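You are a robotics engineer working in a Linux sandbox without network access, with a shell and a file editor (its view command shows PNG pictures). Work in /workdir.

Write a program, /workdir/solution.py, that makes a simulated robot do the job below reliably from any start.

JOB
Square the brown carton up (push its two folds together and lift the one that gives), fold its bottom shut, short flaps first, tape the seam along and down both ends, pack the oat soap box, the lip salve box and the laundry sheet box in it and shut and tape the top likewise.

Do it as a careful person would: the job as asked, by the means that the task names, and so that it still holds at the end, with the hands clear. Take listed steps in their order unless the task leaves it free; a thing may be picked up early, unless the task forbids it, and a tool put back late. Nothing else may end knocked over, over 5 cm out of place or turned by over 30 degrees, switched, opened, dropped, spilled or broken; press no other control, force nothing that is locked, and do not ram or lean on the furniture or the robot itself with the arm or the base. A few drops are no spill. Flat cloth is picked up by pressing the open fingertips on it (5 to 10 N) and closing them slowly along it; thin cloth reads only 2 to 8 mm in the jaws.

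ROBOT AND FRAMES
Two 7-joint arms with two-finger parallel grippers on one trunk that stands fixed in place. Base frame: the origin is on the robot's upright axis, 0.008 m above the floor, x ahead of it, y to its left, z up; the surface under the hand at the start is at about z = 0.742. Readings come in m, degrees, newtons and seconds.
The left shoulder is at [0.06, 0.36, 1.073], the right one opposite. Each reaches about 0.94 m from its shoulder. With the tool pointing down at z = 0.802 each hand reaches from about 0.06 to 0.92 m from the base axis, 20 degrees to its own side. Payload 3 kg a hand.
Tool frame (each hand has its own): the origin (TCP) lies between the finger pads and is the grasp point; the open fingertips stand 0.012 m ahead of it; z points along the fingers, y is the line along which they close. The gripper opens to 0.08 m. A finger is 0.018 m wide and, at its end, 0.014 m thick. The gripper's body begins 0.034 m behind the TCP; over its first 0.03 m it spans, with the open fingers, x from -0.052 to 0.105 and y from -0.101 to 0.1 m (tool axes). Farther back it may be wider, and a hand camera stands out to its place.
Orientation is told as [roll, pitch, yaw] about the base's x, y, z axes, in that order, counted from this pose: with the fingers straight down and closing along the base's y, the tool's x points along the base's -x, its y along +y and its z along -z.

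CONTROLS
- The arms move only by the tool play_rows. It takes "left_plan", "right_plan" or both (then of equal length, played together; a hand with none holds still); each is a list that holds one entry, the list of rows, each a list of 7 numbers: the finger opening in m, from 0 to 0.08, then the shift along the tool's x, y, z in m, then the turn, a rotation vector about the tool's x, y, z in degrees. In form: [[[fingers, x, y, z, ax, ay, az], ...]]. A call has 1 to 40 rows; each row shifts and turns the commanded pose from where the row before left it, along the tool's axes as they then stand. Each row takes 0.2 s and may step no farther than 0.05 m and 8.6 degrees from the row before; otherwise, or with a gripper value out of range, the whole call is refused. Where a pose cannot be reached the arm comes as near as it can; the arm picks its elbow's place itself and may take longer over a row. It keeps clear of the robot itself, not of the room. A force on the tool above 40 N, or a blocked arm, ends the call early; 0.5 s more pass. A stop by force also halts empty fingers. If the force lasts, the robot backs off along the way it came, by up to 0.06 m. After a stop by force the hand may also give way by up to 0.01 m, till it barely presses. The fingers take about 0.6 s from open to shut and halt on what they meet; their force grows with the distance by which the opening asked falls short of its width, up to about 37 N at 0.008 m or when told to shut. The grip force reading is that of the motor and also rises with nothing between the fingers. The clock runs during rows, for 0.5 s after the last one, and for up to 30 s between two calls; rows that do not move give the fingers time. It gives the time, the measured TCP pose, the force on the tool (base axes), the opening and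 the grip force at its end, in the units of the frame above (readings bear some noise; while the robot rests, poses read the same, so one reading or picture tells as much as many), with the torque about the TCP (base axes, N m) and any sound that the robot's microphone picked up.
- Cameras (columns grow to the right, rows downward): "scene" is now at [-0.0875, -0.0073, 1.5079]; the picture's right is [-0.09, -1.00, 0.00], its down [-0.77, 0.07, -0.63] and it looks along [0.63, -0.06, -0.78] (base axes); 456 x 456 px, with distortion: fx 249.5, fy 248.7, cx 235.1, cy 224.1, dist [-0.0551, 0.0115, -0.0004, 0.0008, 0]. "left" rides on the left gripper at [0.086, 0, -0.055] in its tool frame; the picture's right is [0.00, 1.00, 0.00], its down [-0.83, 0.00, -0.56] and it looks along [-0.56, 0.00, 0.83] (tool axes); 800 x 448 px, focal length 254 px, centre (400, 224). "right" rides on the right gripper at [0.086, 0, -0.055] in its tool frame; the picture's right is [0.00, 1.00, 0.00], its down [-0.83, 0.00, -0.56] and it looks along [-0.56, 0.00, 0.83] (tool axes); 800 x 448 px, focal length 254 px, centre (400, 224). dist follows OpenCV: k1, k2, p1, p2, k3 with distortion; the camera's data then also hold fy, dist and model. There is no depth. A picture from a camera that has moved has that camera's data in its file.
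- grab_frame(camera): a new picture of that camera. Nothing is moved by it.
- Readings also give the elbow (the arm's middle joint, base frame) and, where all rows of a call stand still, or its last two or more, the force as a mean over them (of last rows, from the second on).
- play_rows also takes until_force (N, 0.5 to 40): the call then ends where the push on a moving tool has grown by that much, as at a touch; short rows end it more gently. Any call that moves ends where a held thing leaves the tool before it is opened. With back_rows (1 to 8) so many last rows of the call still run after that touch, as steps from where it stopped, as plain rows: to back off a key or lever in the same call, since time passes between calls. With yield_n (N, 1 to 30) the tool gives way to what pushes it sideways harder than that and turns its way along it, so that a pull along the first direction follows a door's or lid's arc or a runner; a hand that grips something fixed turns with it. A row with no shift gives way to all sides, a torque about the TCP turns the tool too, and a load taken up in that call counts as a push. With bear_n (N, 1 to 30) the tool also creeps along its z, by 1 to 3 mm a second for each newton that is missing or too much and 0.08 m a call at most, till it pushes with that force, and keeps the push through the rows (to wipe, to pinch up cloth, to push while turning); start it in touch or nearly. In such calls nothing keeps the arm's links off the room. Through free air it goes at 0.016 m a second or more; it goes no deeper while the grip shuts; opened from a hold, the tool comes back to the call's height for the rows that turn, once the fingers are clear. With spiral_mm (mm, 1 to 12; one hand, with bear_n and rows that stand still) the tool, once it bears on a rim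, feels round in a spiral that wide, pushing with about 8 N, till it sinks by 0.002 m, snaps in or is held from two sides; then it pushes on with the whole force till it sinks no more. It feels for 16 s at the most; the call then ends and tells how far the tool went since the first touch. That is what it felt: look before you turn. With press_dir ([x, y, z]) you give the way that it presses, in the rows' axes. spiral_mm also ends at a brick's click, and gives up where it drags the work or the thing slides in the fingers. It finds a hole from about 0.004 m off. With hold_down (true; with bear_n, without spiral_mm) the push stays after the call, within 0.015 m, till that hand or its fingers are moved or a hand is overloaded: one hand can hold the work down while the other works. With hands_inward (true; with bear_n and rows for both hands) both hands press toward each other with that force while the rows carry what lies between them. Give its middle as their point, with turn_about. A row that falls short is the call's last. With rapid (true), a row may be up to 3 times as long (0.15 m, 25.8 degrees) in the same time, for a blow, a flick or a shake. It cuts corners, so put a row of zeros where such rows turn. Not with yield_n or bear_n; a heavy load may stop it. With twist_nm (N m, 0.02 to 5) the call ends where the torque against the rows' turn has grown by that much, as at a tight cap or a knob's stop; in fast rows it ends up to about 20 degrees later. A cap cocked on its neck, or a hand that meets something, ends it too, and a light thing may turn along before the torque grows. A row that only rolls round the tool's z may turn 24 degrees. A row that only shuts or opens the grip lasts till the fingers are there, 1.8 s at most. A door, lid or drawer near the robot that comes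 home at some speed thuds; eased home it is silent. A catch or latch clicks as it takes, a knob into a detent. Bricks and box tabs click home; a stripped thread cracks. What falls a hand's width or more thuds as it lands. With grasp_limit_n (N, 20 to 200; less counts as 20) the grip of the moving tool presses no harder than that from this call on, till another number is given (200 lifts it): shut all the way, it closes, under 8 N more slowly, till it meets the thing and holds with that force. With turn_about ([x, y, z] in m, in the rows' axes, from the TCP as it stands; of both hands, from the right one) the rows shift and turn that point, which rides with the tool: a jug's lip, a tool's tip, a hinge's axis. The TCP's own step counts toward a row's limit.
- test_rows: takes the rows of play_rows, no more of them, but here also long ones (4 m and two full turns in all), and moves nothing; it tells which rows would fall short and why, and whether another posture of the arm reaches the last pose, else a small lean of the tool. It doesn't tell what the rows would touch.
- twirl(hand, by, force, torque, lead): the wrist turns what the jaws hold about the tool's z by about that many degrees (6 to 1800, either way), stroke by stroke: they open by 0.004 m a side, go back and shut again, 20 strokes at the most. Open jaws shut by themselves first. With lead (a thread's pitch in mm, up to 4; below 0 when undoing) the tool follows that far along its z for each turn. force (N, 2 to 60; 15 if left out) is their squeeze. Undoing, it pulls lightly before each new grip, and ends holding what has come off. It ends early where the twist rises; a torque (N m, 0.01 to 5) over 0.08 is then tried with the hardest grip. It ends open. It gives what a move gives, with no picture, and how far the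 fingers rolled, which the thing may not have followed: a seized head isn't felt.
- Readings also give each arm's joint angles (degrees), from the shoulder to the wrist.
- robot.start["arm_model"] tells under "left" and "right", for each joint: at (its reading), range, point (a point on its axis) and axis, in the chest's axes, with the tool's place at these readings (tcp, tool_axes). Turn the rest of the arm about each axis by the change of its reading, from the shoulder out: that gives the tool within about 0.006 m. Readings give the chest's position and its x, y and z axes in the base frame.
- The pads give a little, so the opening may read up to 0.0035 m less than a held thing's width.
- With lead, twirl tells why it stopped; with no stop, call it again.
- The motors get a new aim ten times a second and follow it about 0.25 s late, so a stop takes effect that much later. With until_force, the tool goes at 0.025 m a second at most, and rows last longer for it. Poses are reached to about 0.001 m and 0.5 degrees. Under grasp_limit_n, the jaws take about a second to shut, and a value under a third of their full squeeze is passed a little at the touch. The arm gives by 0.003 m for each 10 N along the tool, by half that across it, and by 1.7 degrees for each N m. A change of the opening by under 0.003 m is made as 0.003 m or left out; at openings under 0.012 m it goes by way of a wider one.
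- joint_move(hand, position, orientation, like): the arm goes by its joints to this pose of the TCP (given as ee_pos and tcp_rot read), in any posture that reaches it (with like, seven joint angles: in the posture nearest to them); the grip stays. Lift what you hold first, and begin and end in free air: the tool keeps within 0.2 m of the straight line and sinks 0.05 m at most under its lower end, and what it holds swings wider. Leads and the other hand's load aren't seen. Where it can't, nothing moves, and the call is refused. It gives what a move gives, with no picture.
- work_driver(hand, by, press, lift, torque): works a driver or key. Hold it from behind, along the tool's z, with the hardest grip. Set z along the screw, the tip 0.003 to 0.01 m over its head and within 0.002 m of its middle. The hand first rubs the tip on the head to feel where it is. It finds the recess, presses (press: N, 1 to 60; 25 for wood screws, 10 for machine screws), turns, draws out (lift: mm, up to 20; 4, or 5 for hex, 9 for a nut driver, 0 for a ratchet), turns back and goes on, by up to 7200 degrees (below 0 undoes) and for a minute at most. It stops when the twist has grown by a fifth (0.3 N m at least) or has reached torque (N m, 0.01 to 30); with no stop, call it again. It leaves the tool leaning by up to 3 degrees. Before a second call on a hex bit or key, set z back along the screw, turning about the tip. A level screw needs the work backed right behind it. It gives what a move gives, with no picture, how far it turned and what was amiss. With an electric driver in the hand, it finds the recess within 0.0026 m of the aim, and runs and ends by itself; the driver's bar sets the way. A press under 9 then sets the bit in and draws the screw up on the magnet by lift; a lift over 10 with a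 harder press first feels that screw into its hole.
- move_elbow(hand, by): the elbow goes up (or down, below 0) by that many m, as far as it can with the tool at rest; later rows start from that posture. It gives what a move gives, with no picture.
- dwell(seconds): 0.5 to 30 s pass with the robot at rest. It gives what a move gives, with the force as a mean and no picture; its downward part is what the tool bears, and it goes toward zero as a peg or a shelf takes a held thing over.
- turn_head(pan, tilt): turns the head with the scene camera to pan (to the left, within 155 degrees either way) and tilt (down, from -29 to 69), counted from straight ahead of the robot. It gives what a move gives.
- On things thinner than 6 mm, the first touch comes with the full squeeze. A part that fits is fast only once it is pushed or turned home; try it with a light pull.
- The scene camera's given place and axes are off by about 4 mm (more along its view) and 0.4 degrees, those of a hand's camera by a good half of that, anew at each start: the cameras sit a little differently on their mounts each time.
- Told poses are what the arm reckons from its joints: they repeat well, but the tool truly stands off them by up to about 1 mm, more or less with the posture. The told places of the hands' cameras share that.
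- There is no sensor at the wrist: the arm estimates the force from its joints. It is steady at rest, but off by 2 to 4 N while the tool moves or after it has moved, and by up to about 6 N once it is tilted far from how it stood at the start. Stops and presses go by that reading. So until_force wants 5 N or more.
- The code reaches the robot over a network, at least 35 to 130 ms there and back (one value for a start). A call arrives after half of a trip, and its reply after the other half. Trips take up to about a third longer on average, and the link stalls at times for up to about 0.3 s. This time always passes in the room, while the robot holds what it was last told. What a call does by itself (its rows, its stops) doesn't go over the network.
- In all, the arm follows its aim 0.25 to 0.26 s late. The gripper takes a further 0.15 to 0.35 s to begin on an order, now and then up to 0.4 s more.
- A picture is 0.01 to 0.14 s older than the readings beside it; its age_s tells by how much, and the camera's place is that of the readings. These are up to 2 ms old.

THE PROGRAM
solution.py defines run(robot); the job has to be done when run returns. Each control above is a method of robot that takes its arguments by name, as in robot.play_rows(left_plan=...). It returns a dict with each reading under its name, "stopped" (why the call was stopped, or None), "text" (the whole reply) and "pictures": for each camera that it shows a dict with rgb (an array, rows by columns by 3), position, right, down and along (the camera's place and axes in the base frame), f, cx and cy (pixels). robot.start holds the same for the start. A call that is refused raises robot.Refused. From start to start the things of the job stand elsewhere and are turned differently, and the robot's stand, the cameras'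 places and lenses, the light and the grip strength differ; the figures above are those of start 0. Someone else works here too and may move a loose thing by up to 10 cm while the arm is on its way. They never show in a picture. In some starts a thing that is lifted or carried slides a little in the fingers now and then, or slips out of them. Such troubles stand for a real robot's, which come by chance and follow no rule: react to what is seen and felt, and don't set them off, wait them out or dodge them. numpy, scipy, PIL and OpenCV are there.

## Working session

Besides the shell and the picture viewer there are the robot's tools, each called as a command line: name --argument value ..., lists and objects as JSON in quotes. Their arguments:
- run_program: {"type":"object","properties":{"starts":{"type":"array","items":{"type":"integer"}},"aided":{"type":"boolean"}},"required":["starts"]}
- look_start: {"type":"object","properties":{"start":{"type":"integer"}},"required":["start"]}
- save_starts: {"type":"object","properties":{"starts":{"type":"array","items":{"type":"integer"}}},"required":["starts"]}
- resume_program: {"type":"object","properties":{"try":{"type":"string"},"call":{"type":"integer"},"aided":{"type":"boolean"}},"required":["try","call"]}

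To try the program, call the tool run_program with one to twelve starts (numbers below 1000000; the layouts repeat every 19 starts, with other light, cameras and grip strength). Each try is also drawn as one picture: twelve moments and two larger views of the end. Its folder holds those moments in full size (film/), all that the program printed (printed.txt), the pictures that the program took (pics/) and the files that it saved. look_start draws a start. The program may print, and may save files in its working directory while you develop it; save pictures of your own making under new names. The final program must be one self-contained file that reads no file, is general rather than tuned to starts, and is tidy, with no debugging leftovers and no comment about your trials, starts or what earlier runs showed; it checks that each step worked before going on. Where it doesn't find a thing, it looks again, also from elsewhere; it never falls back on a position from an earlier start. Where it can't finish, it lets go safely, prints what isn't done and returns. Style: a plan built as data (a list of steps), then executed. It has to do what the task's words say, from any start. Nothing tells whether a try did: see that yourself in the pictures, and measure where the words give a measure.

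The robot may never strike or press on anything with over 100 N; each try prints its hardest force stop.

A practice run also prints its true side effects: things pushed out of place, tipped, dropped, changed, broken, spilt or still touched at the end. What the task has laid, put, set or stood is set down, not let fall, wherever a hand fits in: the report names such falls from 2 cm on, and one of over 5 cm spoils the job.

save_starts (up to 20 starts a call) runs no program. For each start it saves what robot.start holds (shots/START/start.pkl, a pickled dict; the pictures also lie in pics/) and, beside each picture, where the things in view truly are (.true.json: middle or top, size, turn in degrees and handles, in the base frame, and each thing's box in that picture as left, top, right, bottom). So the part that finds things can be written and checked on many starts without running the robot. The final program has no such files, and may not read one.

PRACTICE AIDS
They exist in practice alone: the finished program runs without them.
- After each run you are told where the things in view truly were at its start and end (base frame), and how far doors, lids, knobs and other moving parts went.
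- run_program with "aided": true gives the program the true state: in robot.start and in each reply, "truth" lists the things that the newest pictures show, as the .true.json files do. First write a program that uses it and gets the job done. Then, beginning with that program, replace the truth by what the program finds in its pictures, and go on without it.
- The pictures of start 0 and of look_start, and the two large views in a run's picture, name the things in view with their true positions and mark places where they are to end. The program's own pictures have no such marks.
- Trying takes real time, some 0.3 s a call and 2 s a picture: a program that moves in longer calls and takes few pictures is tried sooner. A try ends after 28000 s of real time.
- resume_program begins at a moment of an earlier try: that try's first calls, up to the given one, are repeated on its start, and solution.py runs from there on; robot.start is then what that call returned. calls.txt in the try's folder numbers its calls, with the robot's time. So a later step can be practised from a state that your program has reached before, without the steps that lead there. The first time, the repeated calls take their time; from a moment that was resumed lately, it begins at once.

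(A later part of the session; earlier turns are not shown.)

```bash
cd /workdir && cat src/c_things.py src/d_eyes.py
```

```text
# ---------------------------------------------------------------- the things of the job

CARD = 0.0036
HALF_LENGTH, HALF_WIDTH = 0.11, 0.0747  # the carton's inside
END = HALF_LENGTH + CARD
FLAP = 0.076
FLAT = 2.0  # the angle between the walls of the flat carton
FLAT_TOP = 2 * CARD + 2 * HALF_WIDTH * sin(FLAT)
LONG_HINGE, SHORT_HINGE = 0.051, 0.0465  # from the walls' middle
TRAY_SIZE, TRAY_FLOOR = (0.26, 0.17, 0.01), 0.004
HANDLE_WIDTH, HANDLE_HEIGHT = 0.022, 0.029
ROLLER = np.array([-0.179, -0.033, 0.0])  # the tape gun's roller, in the axes of the hand that holds it
ROLLER_RADIUS = 0.012
PAD_LEAN = 14  # fingers that lean more than this meet the card with their slippery shells, not their pads


class Colour(NamedTuple):
    """Hue, saturation and brightness, each as the four corners of a trapezoid."""
    hue: tuple
    saturation: tuple
    value: tuple = (0.05, 0.25, 1.0, 1.1)


BROWN = Colour((8, 20, 38, 50), (0.2, 0.5, 1.0, 1.1))
RED = Colour((-24, -12, 12, 19), (0.45, 0.62, 1.0, 1.1))
YELLOW = Colour((32, 42, 58, 68), (0.35, 0.7, 1.0, 1.1))
PINK = Colour((-55, -40, 2, 16), (0.15, 0.3, 0.52, 0.66))
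BLUE = Colour((190, 205, 238, 255), (0.15, 0.42, 1.0, 1.1))
DARK = Colour((-181, -180, 180, 181), (-0.1, 0.0, 1.0, 1.1), (-0.1, 0.0, 0.12, 0.45))
BOXES = {"oat soap box": ((0.088, 0.055, 0.032), YELLOW),
         "lip salve box": ((0.075, 0.050, 0.022), PINK),
         "laundry sheet box": ((0.105, 0.052, 0.030), BLUE)}


@dataclass(frozen=True)
class Thing:
    """Something on the table: the point under it and the azimuth of its `ahead` axis."""
    foot: np.ndarray
    heading: float

    @property
    def ahead(self):
        return level(self.heading)

    @property
    def right(self):
        return level(self.heading - 90)

    def point(self, right=0.0, ahead=0.0, up=0.0):
        return self.foot + right * self.right + ahead * self.ahead + up * UP

    def block(self, middle, size, twist=0):
        axes = np.array([level(self.heading + twist - 90), level(self.heading + twist), UP])
        return [self.point(*middle), *(axes * np.array(size)[:, None] / 2)]

    def near(self, other):
        return norm((self.foot - other.foot)[:2]) < 0.006 and abs(wrap(self.heading - other.heading)) < 3

    def varied(self, change):
        """The thing moved by x, y, z and turned."""
        return replace(self, foot=self.foot + change[:3], heading=self.heading + change[3])


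@dataclass(frozen=True)
class Box(Thing):
    size: tuple  # along `ahead`, along `right`, upward
    colour: Colour = None

    def shape(self):
        length, width, height = self.size
        return np.array([self.block((0, 0, height / 2), (width, length, height))])

    def paint(self):
        """The parts that have its colour: a stripe on each side of the label."""
        length, width, height = self.size
        return np.array([self.block((side * width, 0, 0.85 * height), (0.3 * width, length, 0.3 * height))
                         for side in (-0.35, 0.35)])


@dataclass(frozen=True)
class Gun(Thing):
    """Lies on its side; `foot` is under the place where it is gripped, `ahead` is toward the roller."""
    colour = RED

    def shape(self):
        """Its handle and its roll of tape."""
        roll = [self.block((-0.026, 0.075, 0.029), (0.108, 0.029, 0.048), twist) for twist in range(0, 180, 30)]
        return np.array([self.block((0, -0.051, HANDLE_HEIGHT), (0.021, 0.128, 0.026)), *roll])

    def paint(self):
        hub = [self.block((-0.026, 0.075, 0.054), (0.064, 0.027, 0.002), twist) for twist in range(0, 180, 45)]
        return np.array([self.shape()[0], *hub])

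    def nose(self):
        return np.array([self.block((0.01, 0.155, 0.029), (0.03, 0.09, 0.058), -45)])


@dataclass(frozen=True)
class Carton(Thing):
    """Its long walls run along `right`. Lying, its bottom flaps point against `ahead`."""
    stance: str  # "lying" on a long wall, "inverted" or "upright"
    corner: float = 90.0  # angle between the walls
    flaps: tuple = (0.0, 0.0, 0.0, 0.0)  # the upper ones, folded inward: left, right, near, far
    colour = BROWN

    @property
    def middle(self):
        """Height of the walls' middle when it stands."""
        return LONG_HINGE + (FLAP if self.stance == "inverted" else CARD / 2)

    @property
    def lid(self):
        """Height of the shut flaps' upper face."""
        return self.middle + LONG_HINGE + CARD / 2

    def middle_point(self):
        if self.stance == "lying":
            return self.point(HALF_WIDTH * cos(self.corner), 0, CARD + HALF_WIDTH * sin(self.corner))
        return self.point(up=self.middle)

    def shape(self):
        """For each side its wall, its upper and its lower flap."""
        u, centre = self.right, self.middle_point()
        tube, across = (-self.ahead, UP) if self.stance == "lying" else (UP, self.ahead)
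        short, end = u * cos(self.corner) + across * sin(self.corner), u * sin(self.corner) - across * cos(self.corner)
        sides = [(sign * HALF_LENGTH * u, sign * end, HALF_WIDTH * short, SHORT_HINGE) for sign in (-1, 1)]
        sides += [(sign * HALF_WIDTH * short, sign * across, HALF_LENGTH * u, LONG_HINGE) for sign in (-1, 1)]
        blocks = []
        for (offset, out, span, hinge), upper in zip(sides, self.flaps):
            wall = centre + offset + CARD / 2 * out
            blocks.append([wall, span, hinge * tube, CARD / 2 * out])
            for way, angle in ((tube, upper), (-tube, 90 if self.stance == "upright" else 0)):
                half = FLAP / 2 * (way * cos(angle) - out * sin(angle))
                blocks.append([wall + hinge * way + half, span, half, CARD / 2 * (out * cos(angle) + way * sin(angle))])
        return np.array(blocks)

    paint = shape

    def bulk(self):
        """One block round it all."""
        axes = np.array([self.right, self.ahead, UP])
        corners = (CORNERS @ self.shape() - self.foot) @ axes.T
        low, high = corners.min((0, 1)), corners.max((0, 1))
        return np.array([self.block((low + high) / 2, high - low)])

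    def varied(self, change):
        """Further entries of `change` are for the corner and the flaps."""
        return replace(super().varied(change), corner=self.corner + change[4], flaps=tuple(self.flaps + change[5:]))


# ---------------------------------------------------------------- poses of the hands at these things

def drag_pose(carton, depth):
    """The right hand's pads on the middle of the flat carton."""
    return tip_pose(carton.point(HALF_WIDTH, up=FLAT_TOP - depth), turn(UP, carton.heading) @ FINGERS_DOWN, 0.08, UP)


def fold_poses(carton, corner, press):
    """Both hands' fingertips at the two folds of the lying carton, each `press` past its fold."""
    u = carton.right
    give_way = max(0.0, 0.036 - 0.068 * cos(corner) / sin(corner))  # the rising wall nears the left palm
    left = carton.point(-HALF_LENGTH + press - give_way, up=0.0028)
    radius = 2 * HALF_WIDTH - press - np.interp(corner, [20, 70], [0, 0.007])
    right = carton.point(HALF_LENGTH, up=CARD) + turn(-carton.ahead, corner) @ (radius * u - 0.004 * UP)
    left_axes, right_axes = leaning(UP, -u, 8), leaning(UP, -u, -12)
    return {"left": Pose(left - left_axes @ [-0.009, 0, 0.012], left_axes, 0.06),
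            "right": Pose(right - right_axes @ [0.009, 0, 0.012], right_axes, 0.05)}


def cradle_pose(carton, corner, press):
    """The right hand astride the raised fold: one finger beside it, the other bearing on the top by `press`."""
    lean, opening = 20, 0.055
    overlap = opening * sin(lean) - CARD - CARD * cos(corner)
    fold = carton.point(HALF_LENGTH + 2 * HALF_WIDTH * cos(corner) + CARD * sin(corner), 0,
                        2 * CARD + 2 * HALF_WIDTH * sin(corner))
    tip = fold - overlap * min(sin(lean) / cos(lean), cos(corner) / sin(corner)) * carton.right - (opening * sin(lean) + press) * UP
    axes = turn(carton.ahead, lean) @ turn(UP, carton.heading) @ FINGERS_DOWN
    return Pose(tip + axes @ [0, opening / 2, -0.012], axes, opening)


def stand_up_path(carton, spot):
    """Left hand pinching the lying carton's upper bottom flap, then tipping it up onto `spot`."""
    u, v = carton.right, carton.ahead
    half_wall = HALF_WIDTH * (u * cos(carton.corner) + UP * sin(carton.corner))
    middle = carton.point(up=CARD) + half_wall
    grip = half_wall + CARD / 2 * UP - (LONG_HINGE + 0.058) * v - 0.04 * u
    slant = np.interp(carton.heading, [-20, 15], [0, 18])
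    axes = tool_axes(v * cos(slant) + u * sin(slant), -u)
    path = [Pose(middle + grip, axes, 0.0)]
    for tip in sweep(0, 90, 10):
        spin = turn(UP, (spot.heading - carton.heading) * (tip / 90) ** 2) @ turn(-u, tip)
        place = middle + (spot.foot - middle) * [1, 1, 0] * sin(tip)
        rise = (middle - carton.foot)[2] * (cos(tip) - 1) + (LONG_HINGE + FLAP) * sin(tip) + 0.045
        path.append(Pose(place + rise * UP + spin @ grip, spin @ axes, 0.0))
    return path + [path[-1].moved(-0.044 * UP)]


def short_flap_poses(carton, angles, gap=0.0):
    """Each hand's inner finger on the outside of its short flap, the two folded by these angles."""
    leans = np.interp(angles[0], [110, 140], [28, 12]), np.interp(angles[1], [30, 90], [-10, 0])
    poses = {}
    for hand, out, angle, lean in zip(HANDS, (-carton.right, carton.right), angles, leans):
        axes = tool_axes(-UP * cos(lean) - out * sin(lean), -carton.ahead)
        inward = UP * sin(lean) - out * cos(lean)
        along, normal = UP * cos(angle) - out * sin(angle), out * cos(angle) + UP * sin(angle)
        tip = (carton.point(up=carton.middle + SHORT_HINGE) + HALF_LENGTH * out
               + np.interp(angle, [0, 60], [0.062, 0.04]) * along
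               + (CARD / 2 + gap + 0.007 * abs(inward @ normal)) * normal)
        poses[hand] = Pose(tip - 0.047 * inward - 0.012 * axes[:, 2], axes, 0.08)
    return poses


def long_flap_poses(carton, angle, radius, face=1):
    """Both hands' fingertips on the outer (face 1) or inner (face -1) side of the long flaps."""
    poses = {}
    lean = np.interp(angle, [-60, 0], [35, 15]) if face > 0 else np.interp(angle, [-60, 0], [15, 8])
    for hand, out in (("left", carton.ahead), ("right", -carton.ahead)):
        along, normal = UP * cos(angle) - out * sin(angle), face * (out * cos(angle) + UP * sin(angle))
        hinge = carton.point(up=carton.middle + LONG_HINGE) + (HALF_WIDTH + CARD / 2) * out
        poses[hand] = tip_pose(hinge + radius * along + CARD / 2 * normal, leaning(UP, out, lean), 0.07, normal)
    return poses


def slide_poses(carton, press):
    """Fingertips on both long walls, to slide and turn the carton on the table."""
    return {hand: tip_pose(carton.point(up=carton.middle) + (HALF_WIDTH + CARD - press) * out,
                           leaning(UP, out, 38), 0.08, out)
            for hand, out in (("left", carton.ahead), ("right", -carton.ahead))}


def roll_poses(carton, height, press, roll):
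    """Pads pressing on the long walls: the right hand rolls the carton, the left one is its pivot."""
    v = carton.ahead
    reach = HALF_WIDTH + CARD - press
    rolled = leaning(-v, turn(v, roll) @ -UP, -PAD_LEAN * cos(roll))
    return {"left": tip_pose(carton.point(0, reach, height - 0.007), leaning(v, UP, PAD_LEAN), 0.0, v),
            "right": tip_pose(carton.point(0, -reach, height), rolled, 0.08, -v)}


def straddle_pose(carton, depth):
    """Left hand with a finger on each long flap, near the end where the tape comes last."""
    return tip_pose(carton.point(-0.07, up=carton.lid - depth), leaning(UP, carton.right, -25), 0.07, UP)


def steady_pose(carton, depth, lean):
    """Left hand on the far flap's outer part, out of the gun's way."""
    return tip_pose(carton.point(0, 0.058, carton.lid - depth), leaning(UP, carton.ahead, lean), 0.08, UP)


def gun_grip_pose(gun):
    return Pose(gun.point(up=HANDLE_HEIGHT), turn(UP, gun.heading) @ FINGERS_DOWN, 0.0)


def roller_pose(carton, along, height, pitch):
    """Right hand with the gun's roller in the seam's plane, `height` over the lid, the handle raised by `pitch`."""
    axes = tool_axes(carton.ahead, UP * sin(pitch) - carton.right * cos(pitch))
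    return Pose(carton.point(along, up=carton.lid + height) - axes @ ROLLER, axes, 0.0)


def box_pose(box, side, opening=0.0):
    """A hand at the box's top, tilted so that its camera, to `side` along the box, clears the carton's rim."""
    return Pose(box.point(0, side * 0.004, box.size[2] - 0.002), leaning(UP, side * box.ahead, -18), opening)


def view_pose(target, side, distance, height):
    """Puts a hand's camera `distance` to this side of the target, which it then sees clear of its fingers."""
    eye = np.append((target + distance * level(side))[:2], height)
    lean = np.degrees(np.arctan2(distance, height - target[2])) - 20
    axes = leaning(UP, level(side), lean)
    return Pose(eye - axes @ [0.086, 0, -0.055], axes, 0.08)


def together(poses):
    """Turns a list of poses for both hands into a path for each."""
    return {hand: [pair[hand] for pair in poses] for hand in HANDS}


# ---------------------------------------------------------------- seeing

class Pads(NamedTuple):
    """The dark pads of a hand's fingertips."""
    hand: Pose
    colour = DARK

    def shape(self):
        place, axes, opening = self.hand
        parts = ((0.0045, 0.001, (0.009, 0.004, 0.007)), (-0.0003, 0.0015, (0.0058, 0.001, 0.0065)))
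        return np.array([[place + axes @ [0.0008, sign * (opening / 2 + out), ahead], *(axes * half).T]
                         for sign in (-1, 1) for out, ahead, half in parts])

    paint = shape

    def varied(self, change):
        return Pads(self.hand.moved(change))


class HeldGun(NamedTuple):
    """The tape gun, told by the pose of a hand that grips it in the right place."""
    hand: Pose
    colour = RED

    def carried(self, part):
        gun = Gun(np.zeros(3), 0.0)
        grip, shape = gun_grip_pose(gun), part(gun)
        spin = self.hand.axes @ grip.axes.T
        return shape @ spin.T + np.outer([1, 0, 0, 0], self.hand.place - spin @ grip.place)

    def shape(self):
        return self.carried(Gun.shape)

    def paint(self):
        return self.carried(Gun.paint)

    def varied(self, change):
        """Slid between the pads, along the hand's x and z, and turned between them."""
        place, axes, opening = self.hand
        return HeldGun(Pose(place + axes @ [change[0], 0, change[1]], turn(axes[:, 1], change[2]) @ axes, opening))


def silhouette(outlines, size, band):
    """Masks of the area that these sets of pixels span, and of a band round it."""
    inside = np.zeros(size, np.uint8)
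    for corners in (outlines * 16).astype(np.int32):
        cv2.fillConvexPoly(inside, cv2.convexHull(corners), 1, shift=4)
    return inside, cv2.dilate(inside, np.ones((2 * band + 1,) * 2, np.uint8)) - inside


class View:
    """A picture with its camera's data; what the hands hide is left out."""

    def __init__(self, picture, hands):
        self.place = np.array(picture["position"])
        self.axes = np.array([picture["right"], picture["down"], picture["along"]])
        self.focal = np.array([picture["f"], picture.get("fy", picture["f"])])
        self.centre = np.array([picture["cx"], picture["cy"]]) - 0.5
        self.lens = picture.get("dist", np.zeros(5))
        rgb = cv2.GaussianBlur(picture["rgb"].astype(np.float32), (0, 0), 0.8)
        self.hsv = cv2.cvtColor(rgb / 255, cv2.COLOR_RGB2HSV)
        red, green, blue = np.log(rgb + 15).transpose(2, 0, 1)
        self.tones = np.dstack([(red + green + blue) / 3, 2.5 * (red - green), 2.5 * (green - blue)])
        self.clear = np.ones(rgb.shape[:2], np.uint8)
        for corners in CORNERS @ hands:
            if self.depth(corners).min() > 0.02:
                cv2.fillConvexPoly(self.clear, cv2.convexHull(self.project(corners).astype(np.int32)), 0)
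        self.clear = cv2.erode(self.clear, np.ones((21, 21), np.uint8), borderValue=0)
        self.matches = {}

    def depth(self, points):
        return (points - self.place) @ self.axes[2]

    def project(self, points):
        local = (points - self.place) @ self.axes.T
        flat = np.clip(local[..., :2] / np.maximum(local[..., 2:], 0.01), -6, 6)
        radius = np.minimum((flat ** 2).sum(-1, keepdims=True), 3)
        return self.centre + self.focal * flat * (1 + radius * (self.lens[0] + radius * self.lens[1]))

    @staticmethod
    def sample(image, pixels):
        """Values of an image at a two-dimensional array of pixels."""
        return cv2.remap(image, pixels.astype(np.float32), None, cv2.INTER_LINEAR)

    def shows(self, points):
        return (self.depth(points) > 0.03) & (self.sample(self.clear, self.project(points)) > 0)

    def match(self, colour):
        """How well each pixel has this colour, from 0 to 1."""
        if colour not in self.matches:
            hue, saturation, value = self.hsv.transpose(2, 0, 1)
            self.matches[colour] = (np.interp(wrap(hue, np.mean(colour.hue)), colour.hue, [0, 1, 1, 0])
                                    * np.interp(saturation, colour.saturation, [0, 1, 1, 0])
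                                    * np.interp(value, colour.value, [0, 1, 1, 0])).astype(np.float32)
        return self.matches[colour]

    def tally(self, shape, colour):
        """Of the shape's silhouette and of a band round it: how much has the colour, how much is in view."""
        pixels = self.project(CORNERS @ shape) / 2
        low, high = pixels.min((0, 1)), pixels.max((0, 1))
        band = int(np.clip(0.06 * norm(high - low), 2, 10))
        left, top = np.maximum(low.astype(int) - band, 0)
        right, bottom = np.maximum(high.astype(int) + band + 2, 0)
        window = np.s_[2 * top:2 * bottom:2, 2 * left:2 * right:2]
        clear, match = self.clear[window], self.match(colour)[window]
        if not clear.size or self.depth(shape[:, 0]).max() < 0.03:
            return np.zeros((2, 2))
        masks = [mask & clear > 0 for mask in silhouette(pixels - (left, top), clear.shape, band)]
        return np.array([(match[mask].sum(), mask.sum()) for mask in masks])

    def edges(self, shape):
        """The points of the blocks' outlines that are in view: index, weights, pixel, and the normal there."""
        spacing = min(0.012, norm(shape[:, 1:]).max() / 6)
        index, weights, axis = edge_points(shape, spacing)
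        points, along = points_of(shape, index, weights), shape[index, axis]
        facing = np.sign(np.einsum("nkd,nd->nk", shape[index, 1:], self.place - points) * weights[:, 1:])
        facing[np.arange(len(axis)), axis - 1] = 0
        keep = (facing.sum(1) == 0) & (norm(along) > spacing / 3)
        index, weights, points, along = index[keep], weights[keep], points[keep], unit(along[keep])
        (ends, half), (eye, _) = within(shape, points), within(shape, self.place[None])
        limits = np.array([(sign * (half + 0.001) - eye) / (ends - eye + 1e-12) for sign in (-1, 1)])
        enter, leave = limits.min(0).max(-1), limits.max(0).min(-1)
        hidden = (enter < np.minimum(leave, 1)) & (leave > 0) & (np.arange(len(shape))[:, None] != index)
        pixels = self.project(points)
        normals = unit(self.project(points + 0.001 * along) - pixels)[:, ::-1] * [1, -1]
        keep = ~hidden.any(0) & self.shows(points[None])[0]
        return index[keep], weights[keep], pixels[keep], normals[keep]

    def steps(self, pixels, normals, reach):
        """Strength of the picture's edges at whole pixels along each normal, out to `reach` either way."""
        if not len(pixels):
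            return np.zeros((0, 2 * reach + 1))
        line = pixels[:, None] + np.arange(-reach - 1, reach + 2)[:, None] * normals[:, None]
        aside = normals[:, None, ::-1] * [1, -1]
        tones = sum(self.sample(self.tones, line + offset * aside) for offset in (-2, 0, 2)) / 3
        return norm(tones[:, 2:] - tones[:, :-2])


def contrast(views, thing):
    """How much more of its colour lies within the thing's silhouette than round it."""
    paint = thing.paint()
    (inside, area), (around, band) = sum(view.tally(paint, thing.colour) for view in views)
    return inside / (area + 5) - around / (band + 1)


def climb(views, thing, steps):
    """Shifts the thing by ever smaller steps to where its silhouette fits best."""
    best = contrast(views, thing)
    for scale in (1, 0.4, 0.15):
        moves = [sign * scale * move for move in np.diag(steps) if move.any() for sign in (-1, 1)]
        for _ in range(8):
            before = best
            for move in moves:
                other = thing.varied(move)
                score = contrast(views, other)
                if score > best:
                    thing, best = other, score
            if best < before + 0.002:
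                break
    return thing


def edge_support(views, thing):
    """For each point of the outline that is in view, how clearly the pictures show an edge there."""
    shape = thing.shape()
    steps = np.vstack([view.steps(*view.edges(shape)[2:], 4) for view in views])
    peak = steps[:, 3:6].max(1)
    return np.clip(peak / 0.15, 0, 1) * (peak / (steps.max(1) + 1e-6)) ** 2


def refine(views, thing, spread, reaches=(7, 5, 3, 3)):
    """Fits the outline to the pictures' edges; `spread` tells how unsure each figure of the thing is."""
    freedoms = np.array([move for move in np.diag(spread) if move.any()])
    first, change = thing, np.zeros(len(freedoms))
    for reach in reaches:
        shape, nudged = thing.shape(), [thing.varied(0.01 * move).shape() for move in freedoms]
        offsets = np.arange(-reach, reach + 1)
        slopes, misses, trusts = [], [], []
        for view in views:
            index, weights, pixels, normals = view.edges(shape)
            steps = view.steps(pixels, normals, reach + 1)
            crests = (steps[:, 1:-1] >= steps[:, :-2]) & (steps[:, 1:-1] > steps[:, 2:])
            best = np.argmax(steps[:, 1:-1] * crests * np.exp(-(offsets / reach) ** 2), 1)
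            rows = np.arange(len(best))
            before, peak, after = (steps[rows, best + k] for k in range(3))
            misses.append(offsets[best] + np.clip((after - before) / (4 * peak - 2 * (after + before) + 1e-6), -1, 1))
            trusts.append(np.clip(peak / 0.3, 0, 1) ** 2 * crests[rows, best])
            slopes.append([100 * ((view.project(points_of(other, index, weights)) - pixels) * normals).sum(1)
                           for other in nudged])
        slope, trust = np.hstack(slopes), np.hstack(trusts)
        miss = np.hstack(misses) + change @ slope
        for _ in range(5):
            weighted = slope * trust / (1 + (3 * (miss - change @ slope) / reach) ** 2)
            change = np.linalg.solve(weighted @ slope.T + 4 * np.eye(len(change)), weighted @ miss)
        thing = first.varied(change @ freedoms)
    return thing


def quality(views, thing):
    """Above 1 where the pictures bear the thing out."""
    support = edge_support(views, thing)
    return min(contrast(views, thing) / 0.28, support.sum() / (len(support) + 2) / 0.66)


def best_fit(views, fits):
    return max(filter(None, fits), default=None, key=lambda thing: contrast(views, thing) + edge_support(views, thing).mean())


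def search(views, guesses, fit):
    """Fits the likeliest guesses; gives the best fit, or None where even that is poor."""
    likeliest = sorted(guesses, key=lambda guess: -contrast(views, guess))[:4]
    return best_fit(views, [thing for thing in map(fit, likeliest) if quality(views, thing) > 1])


def scatter(views, thing, patch, reach, turns):
    """Guesses within reach: where, on a map of the thing's colour, its `patch` fits at one of these turns."""
    cell, corners = 0.004, CORNERS @ patch - thing.foot
    ticks = np.arange(-reach, reach, cell)
    feet = thing.foot + np.stack(np.meshgrid(ticks, ticks, [0]), -1)[:, :, 0]
    grid = feet + corners[..., 2].mean() * UP
    seen = [view.shows(grid) for view in views]
    colours = sum(view.sample(view.match(thing.colour), view.project(grid)) * shown for view, shown in zip(views, seen))
    colours = (colours / np.maximum(sum(seen), 1)).astype(np.float32)
    half, fits = int(norm(corners).max() / cell) + 5, []
    for angle in turns:
        inside, around = silhouette((corners @ turn(UP, angle).T)[..., :2] / cell + half, (2 * half + 1,) * 2, 3)
        fits.append(cv2.filter2D(colours, -1, inside / inside.sum() - around / around.sum()))
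    fit, angles = np.max(fits, 0), np.array(turns)[np.argmax(fits, 0)]
    peaks = (fit == ndimage.maximum_filter(fit, 5)) & (fit > 0.05)
    return [replace(thing, foot=feet[peaks][i], heading=thing.heading + angles[peaks][i])
            for i in np.argsort(-fit[peaks])[:12]]


def find_carton(views, carton, reach, height=0.0):
    """Looks within `reach` of the given carton; `height` tells how unsure the table's height is."""
    corner = 2 if carton.stance != "lying" else 15 * (carton.corner > FLAT)
    in_view = (2, 3) if max(carton.flaps[2:]) > 20 else (2, 3, 0, 1)  # folded, the long flaps hide the short ones
    loose = [i for i in in_view if carton.flaps[i] not in (0, 90) and reach]

    def fit(guess):
        guess = climb(views, guess, [0.015, 0.015, 0, 6, 7 * (corner > 5), 0, 0, 0, 0])
        guess = refine(views, guess, [0.01, 0.01, height, 4, corner, 0, 0, 0, 0])
        for i in loose:
            tries = [guess.varied(np.eye(9)[5 + i] * (angle - guess.flaps[i]))
                     for angle in (sweep(1, 121, 2) if i < 2 else sweep(-91, 89, 2))]
            guess = max(tries, key=lambda other: (edge_support(views, other) - 0.55).sum()
                        - 0.1 * abs(other.flaps[i] - carton.flaps[i]))
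        return refine(views, guess, [0.005, 0.005, height, 2, corner, *(4 * (i in loose) for i in range(4))], (4, 3))

    found = search(views, [carton], fit)
    if found or not reach:
        return found
    return search(views, scatter(views, carton, carton.bulk(), reach, range(-84, 90, 12)), fit)


def find_gun(views, gun, reach):
    def fit(guess):
        return refine(views, climb(views, guess, [0.008, 0.008, 0, 5]), [0.01, 0.01, 0, 4])

    gun = search(views, [gun, *scatter(views, gun, gun.paint(), reach, range(-180, 180, 8))], fit)
    handle_seen = gun and any(view.shows(gun.shape()[:1, :1]) for view in views)
    return gun if handle_seen and contrast(views, gun) > 0.6 else None


def find_slip(views, hand):
    return None


def find_box(views, box, reach):
    def fit(guess):
        return refine(views, climb(views, guess, [0.006, 0.006, 0, 8]), [0.01, 0.01, 0, 5], (4, 3, 3))

    return search(views, [box, *scatter(views, box, box.paint(), reach, range(-90, 90, 10))], fit)


def taped_share(views, carton):
    """On how much of the seam, to both sides of it, the colour is richer than the card's."""
    points = np.array([[carton.point(along, across, carton.lid) for along in np.linspace(-0.104, 0.104, 12)]
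                       for across in (-0.05, 0.05, -0.008, 0.008)])
    rich = np.array([view.sample(view.hsv, view.project(points))[..., 1] * view.shows(points).all(0) for view in views])
    return ((rich[:, 2:] - rich[:, :2]).max(0) > 0.06).all(0).mean()


def find_table_edge(views, carton):
    """The near edge of the table under the flat carton, with `ahead` pointing onto the table."""
    middle = carton.point(HALF_WIDTH)
    beside = np.array([[middle + 0.2 * side * carton.right + ahead * carton.ahead
                        for side in (-1, 1) for ahead in np.linspace(-0.15, 0.15, 30)]])
    likeness = []
    for view in views:
        pixels = view.project(beside)
        tones = view.sample(view.tones, pixels)[view.sample(view.clear, pixels) > 0]
        likeness.append(np.exp(-(norm(view.tones - np.median(tones, 0)) / 0.5) ** 2) if len(tones) else 0 * view.clear)
    offsets, edges = np.arange(-0.45, -0.05, 0.004), []
    for heading in range(-30, 31):
        grid = middle + offsets[:, None, None] * level(heading) + np.linspace(-0.4, 0.4, 41)[:, None] * level(heading + 90)
        rise, count = 0, 20
        for view, like in zip(views, likeness):
            like, clear = (view.sample(image, view.project(grid)) for image in (like, view.clear))
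            both = clear[4:] & clear[:-4]
            rise, count = rise + ((like[4:] - like[:-4]) * both).sum(1), count + both.sum(1)
        best = np.argmax(rise / count)
        edges.append(((rise / count)[best], Thing(middle + offsets[best + 2] * level(heading), heading)))
    strength, edge = max(edges, key=lambda found: found[0])
    return edge if strength > 0.15 else None


class Eyes:
    """Takes pictures, and learns from the fingertips in them how each hand's camera sits on its mount."""

    def __init__(self, arms):
        self.arms = arms
        self.offsets = {hand: [] for hand in HANDS}

    def views(self, *cameras):
        hands = np.vstack([hand_shape(self.arms.pose(hand)) for hand in HANDS])
        views = []
        for camera in cameras:
            picture = self.arms.robot.grab_frame(camera=camera)["pictures"][camera]
            views.append(View(picture, hands))
            if camera in HANDS:
                views[-1].place -= self.offset(camera, picture)
        return views

    def offset(self, hand, picture):
        pose, offsets = self.arms.pose(hand), self.offsets[hand]
        if pose.opening > 0.075 and len(offsets) < 5:
            views = [View(picture, np.zeros((0, 4, 3)))]
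            pads = refine(views, climb(views, Pads(pose), [0.003] * 3), [0.003] * 3)
            if edge_support(views, pads).mean() > 0.86:
                offsets.append((pads.hand.place - pose.place) @ pose.axes)
        return pose.axes @ np.median(offsets, 0) if offsets else 0.0
```

```bash
cd /workdir && cat src/e_plan.py
```

```text
# ---------------------------------------------------------------- choosing places and ways

ENOUGH = 15  # a margin, in degrees at the joints, beyond which more is no better; room is scaled to match
WORK_DEPTH = 0.4  # the work keeps to this strip along the table's near edge
SWEET_SPOT = np.array([0.61, -0.13, 0.75])  # where the two arms work together most easily


def choose(options, margins, favour=0):
    """The first option whose least margin is enough, else the best one; `favour` is granted to the very first."""
    queue = [(-ENOUGH, rank, iter(margins(option)), option) for rank, option in enumerate(options)]
    while True:
        bound, rank, rest, option = heappop(queue)
        margin = next(rest, None)
        if margin is None:
            return option
        heappush(queue, (max(bound, -margin - favour * (rank == 0)), rank, rest, option))


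class Room:
    """Tells the margins of moves: to the things on the table, to its edge and to the ends of the arms' reach."""

    def __init__(self, models, edge, shapes):
        self.models, self.edge = models, edge
        self.things = np.vstack([*shapes, [[shoulder, *np.diag([0.13, 0.13, 0.3])] for shoulder in SHOULDER.values()]])
        self.points = points_of(self.things, *edge_points(self.things, 0.015)[:2])

    def gap(self, shape):
        corners = (CORNERS @ shape).reshape(-1, 3)
        ways = (within(shape, self.points), within(self.things, corners))
        inside = WORK_DEPTH - (corners - self.edge.foot) @ (self.edge.ahead - 0.45 * UP)
        return min(inside.min(), *((np.abs(local) - half).max(-1).min() for local, half in ways))

    def footing(self, carton, overhang=0.0):
        bulk = carton.bulk()
        behind = ((CORNERS @ bulk - self.edge.foot) @ self.edge.ahead).min()
        return ENOUGH * min(self.gap(bulk), behind + overhang) / 0.01

    def margins(self, moves):
        """A move is a path for one hand, or for both in step."""
        for move in moves:
            yield ENOUGH * min(self.gap(hand_shape(pose)) for path in move.values() for pose in path) / 0.006
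        for move in moves:
            postures = {}
            for hand, path in move.items():
                postures[hand], margin = self.models[hand].follow(path)
                yield margin
            if len(move) == 2:
                yield ENOUGH * arm_gap(self.models, postures) / 0.03


def squaring(carton):
    both = [fold_poses(carton, corner, press) for corner, press in ((2, -0.012), (20, 0), (50, 0), (85, 0))]
    return [together(both), {"right": [cradle_pose(carton, corner, 0) for corner in (35, 85, 133)]}]


def standing(carton, spot, stages=None):
    path = stand_up_path(carton, spot)
    return [{"left": [path[0].backed(0.05), *path[1::3], path[-1]][:stages]}]


def folding(carton):
    spread = -80 if carton.stance == "upright" else -25
    return [together([short_flap_poses(carton, (angle, angle)) for angle in (0, 90, 147)]),
            together([long_flap_poses(carton, spread, 0.08), long_flap_poses(carton, 95, 0.045)])]


def taping(carton):
    stroke = [(END + 0.03, -0.05, 80), (END, 0.012, 80), (0.06, 0.01, 80), (-0.02, 0.01, 66), (-END, 0.01, 45),
              (-END - 0.015, -0.04, 30)]
    poses = [roller_pose(carton, *station) for station in stroke]
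    return [{"right": poses[:3], "left": [straddle_pose(carton, 0)]},
            {"right": poses[2:], "left": [steady_pose(carton, 0, lean) for lean in (28, 28, PAD_LEAN, PAD_LEAN)]}]


def rolling(carton):
    rolls = [roll_poses(carton, 0.18, 0, roll) for roll in sweep(0, 180, 45)]
    return [together([roll_poses(carton, 0.102, -0.02, 0), *rolls,
                      roll_poses(carton, 0.078, 0, 180), roll_poses(carton, 0.078, -0.02, 180)])]


def filling(carton):
    box = Box(carton.foot, carton.heading, (0, 0, 0.03))
    return [together([long_flap_poses(carton, angle, 0.056, -1) for angle in (14, -105)]),
            {"left": [box_pose(box, -1).moved(0.17 * UP), box_pose(box, -1)]}]


def slide_way(carton, before, heading, after, step):
    """Straight, turning and straight again: both at once would let the carton drift between the hands."""
    pivot = carton.point(ahead=before)
    turning = [replace(carton, foot=pivot, heading=angle) for angle in sweep(carton.heading, heading, step)]
    return [carton, *turning, replace(turning[-1], foot=turning[-1].point(ahead=after))]


def plan_drag(room, carton):
    """The flat carton's way to where it leaves both hands room within their reach; none where it lies well."""
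    def margins(way):
        if way:
            yield room.footing(way[0], 0.06) + 8
            yield room.footing(way[1], 0.06)
            yield from room.margins([{"right": [drag_pose(place, 0) for place in (carton, *way)]}])
        squared = replace((carton, *way)[-1], corner=90)
        yield from room.margins(squaring(squared) + standing(squared, squared, 3))

    def placed(right, ahead, angle):
        heading = carton.heading + angle
        return replace(carton, heading=heading, foot=carton.point(HALF_WIDTH + right, ahead) + HALF_WIDTH * level(heading + 90))

    steps = np.arange(-0.15, 0.16, 0.025)
    changes = sorted(product(steps, steps, range(-24, 25, 12)), key=lambda change: norm(np.multiply(change, [1, 1, 0.006])))
    ways = [(placed(0, ahead, angle / 2), placed(right, ahead, angle)) for right, ahead, angle in changes[1:]]
    return choose([(), *ways], margins, favour=4)


def plan_spot(room, carton):
    """Where to stand the squared carton up."""
    def margins(spot):
        yield room.footing(spot) / 2
        yield from room.margins(standing(carton, spot))
        yield from (max(margin, 8) for margin in room.margins(folding(spot)))  # it can still be slid on

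    sideways = (SWEET_SPOT - room.edge.foot) @ room.edge.right + np.arange(-0.18, 0.19, 0.03)
    spots = [Carton(room.edge.point(right, ahead), heading, "inverted")
             for heading, ahead, right in product((70, 60, 80, 50, 90), np.arange(0.14, 0.23, 0.02), sideways)]
    return choose(sorted(spots, key=lambda spot: norm((spot.foot - SWEET_SPOT)[:2])), margins)


def plan_slide(room, carton, chores):
    """The shortest slide to a place that suits the chores; none where its present place does."""
    def margins(slide):
        way = slide_way(carton, *slide, 25) if slide else [carton]
        yield room.footing(way[-1])
        for place in way[1:-1]:
            yield room.footing(place, 0.01) + 6
        moves = [move for chore in chores for move in chore(way[-1])]
        yield from room.margins(moves + [together([slide_poses(place, -0.02) for place in way])] * bool(slide))

    steps = np.arange(-0.16, 0.17, 0.04)
    slides = sorted(product(steps, range(50, 135, 10), steps),
                    key=lambda slide: abs(slide[0]) + abs(slide[2]) + 0.002 * abs(slide[1] - carton.heading))
    return choose([(), *slides], margins, favour=4)
```

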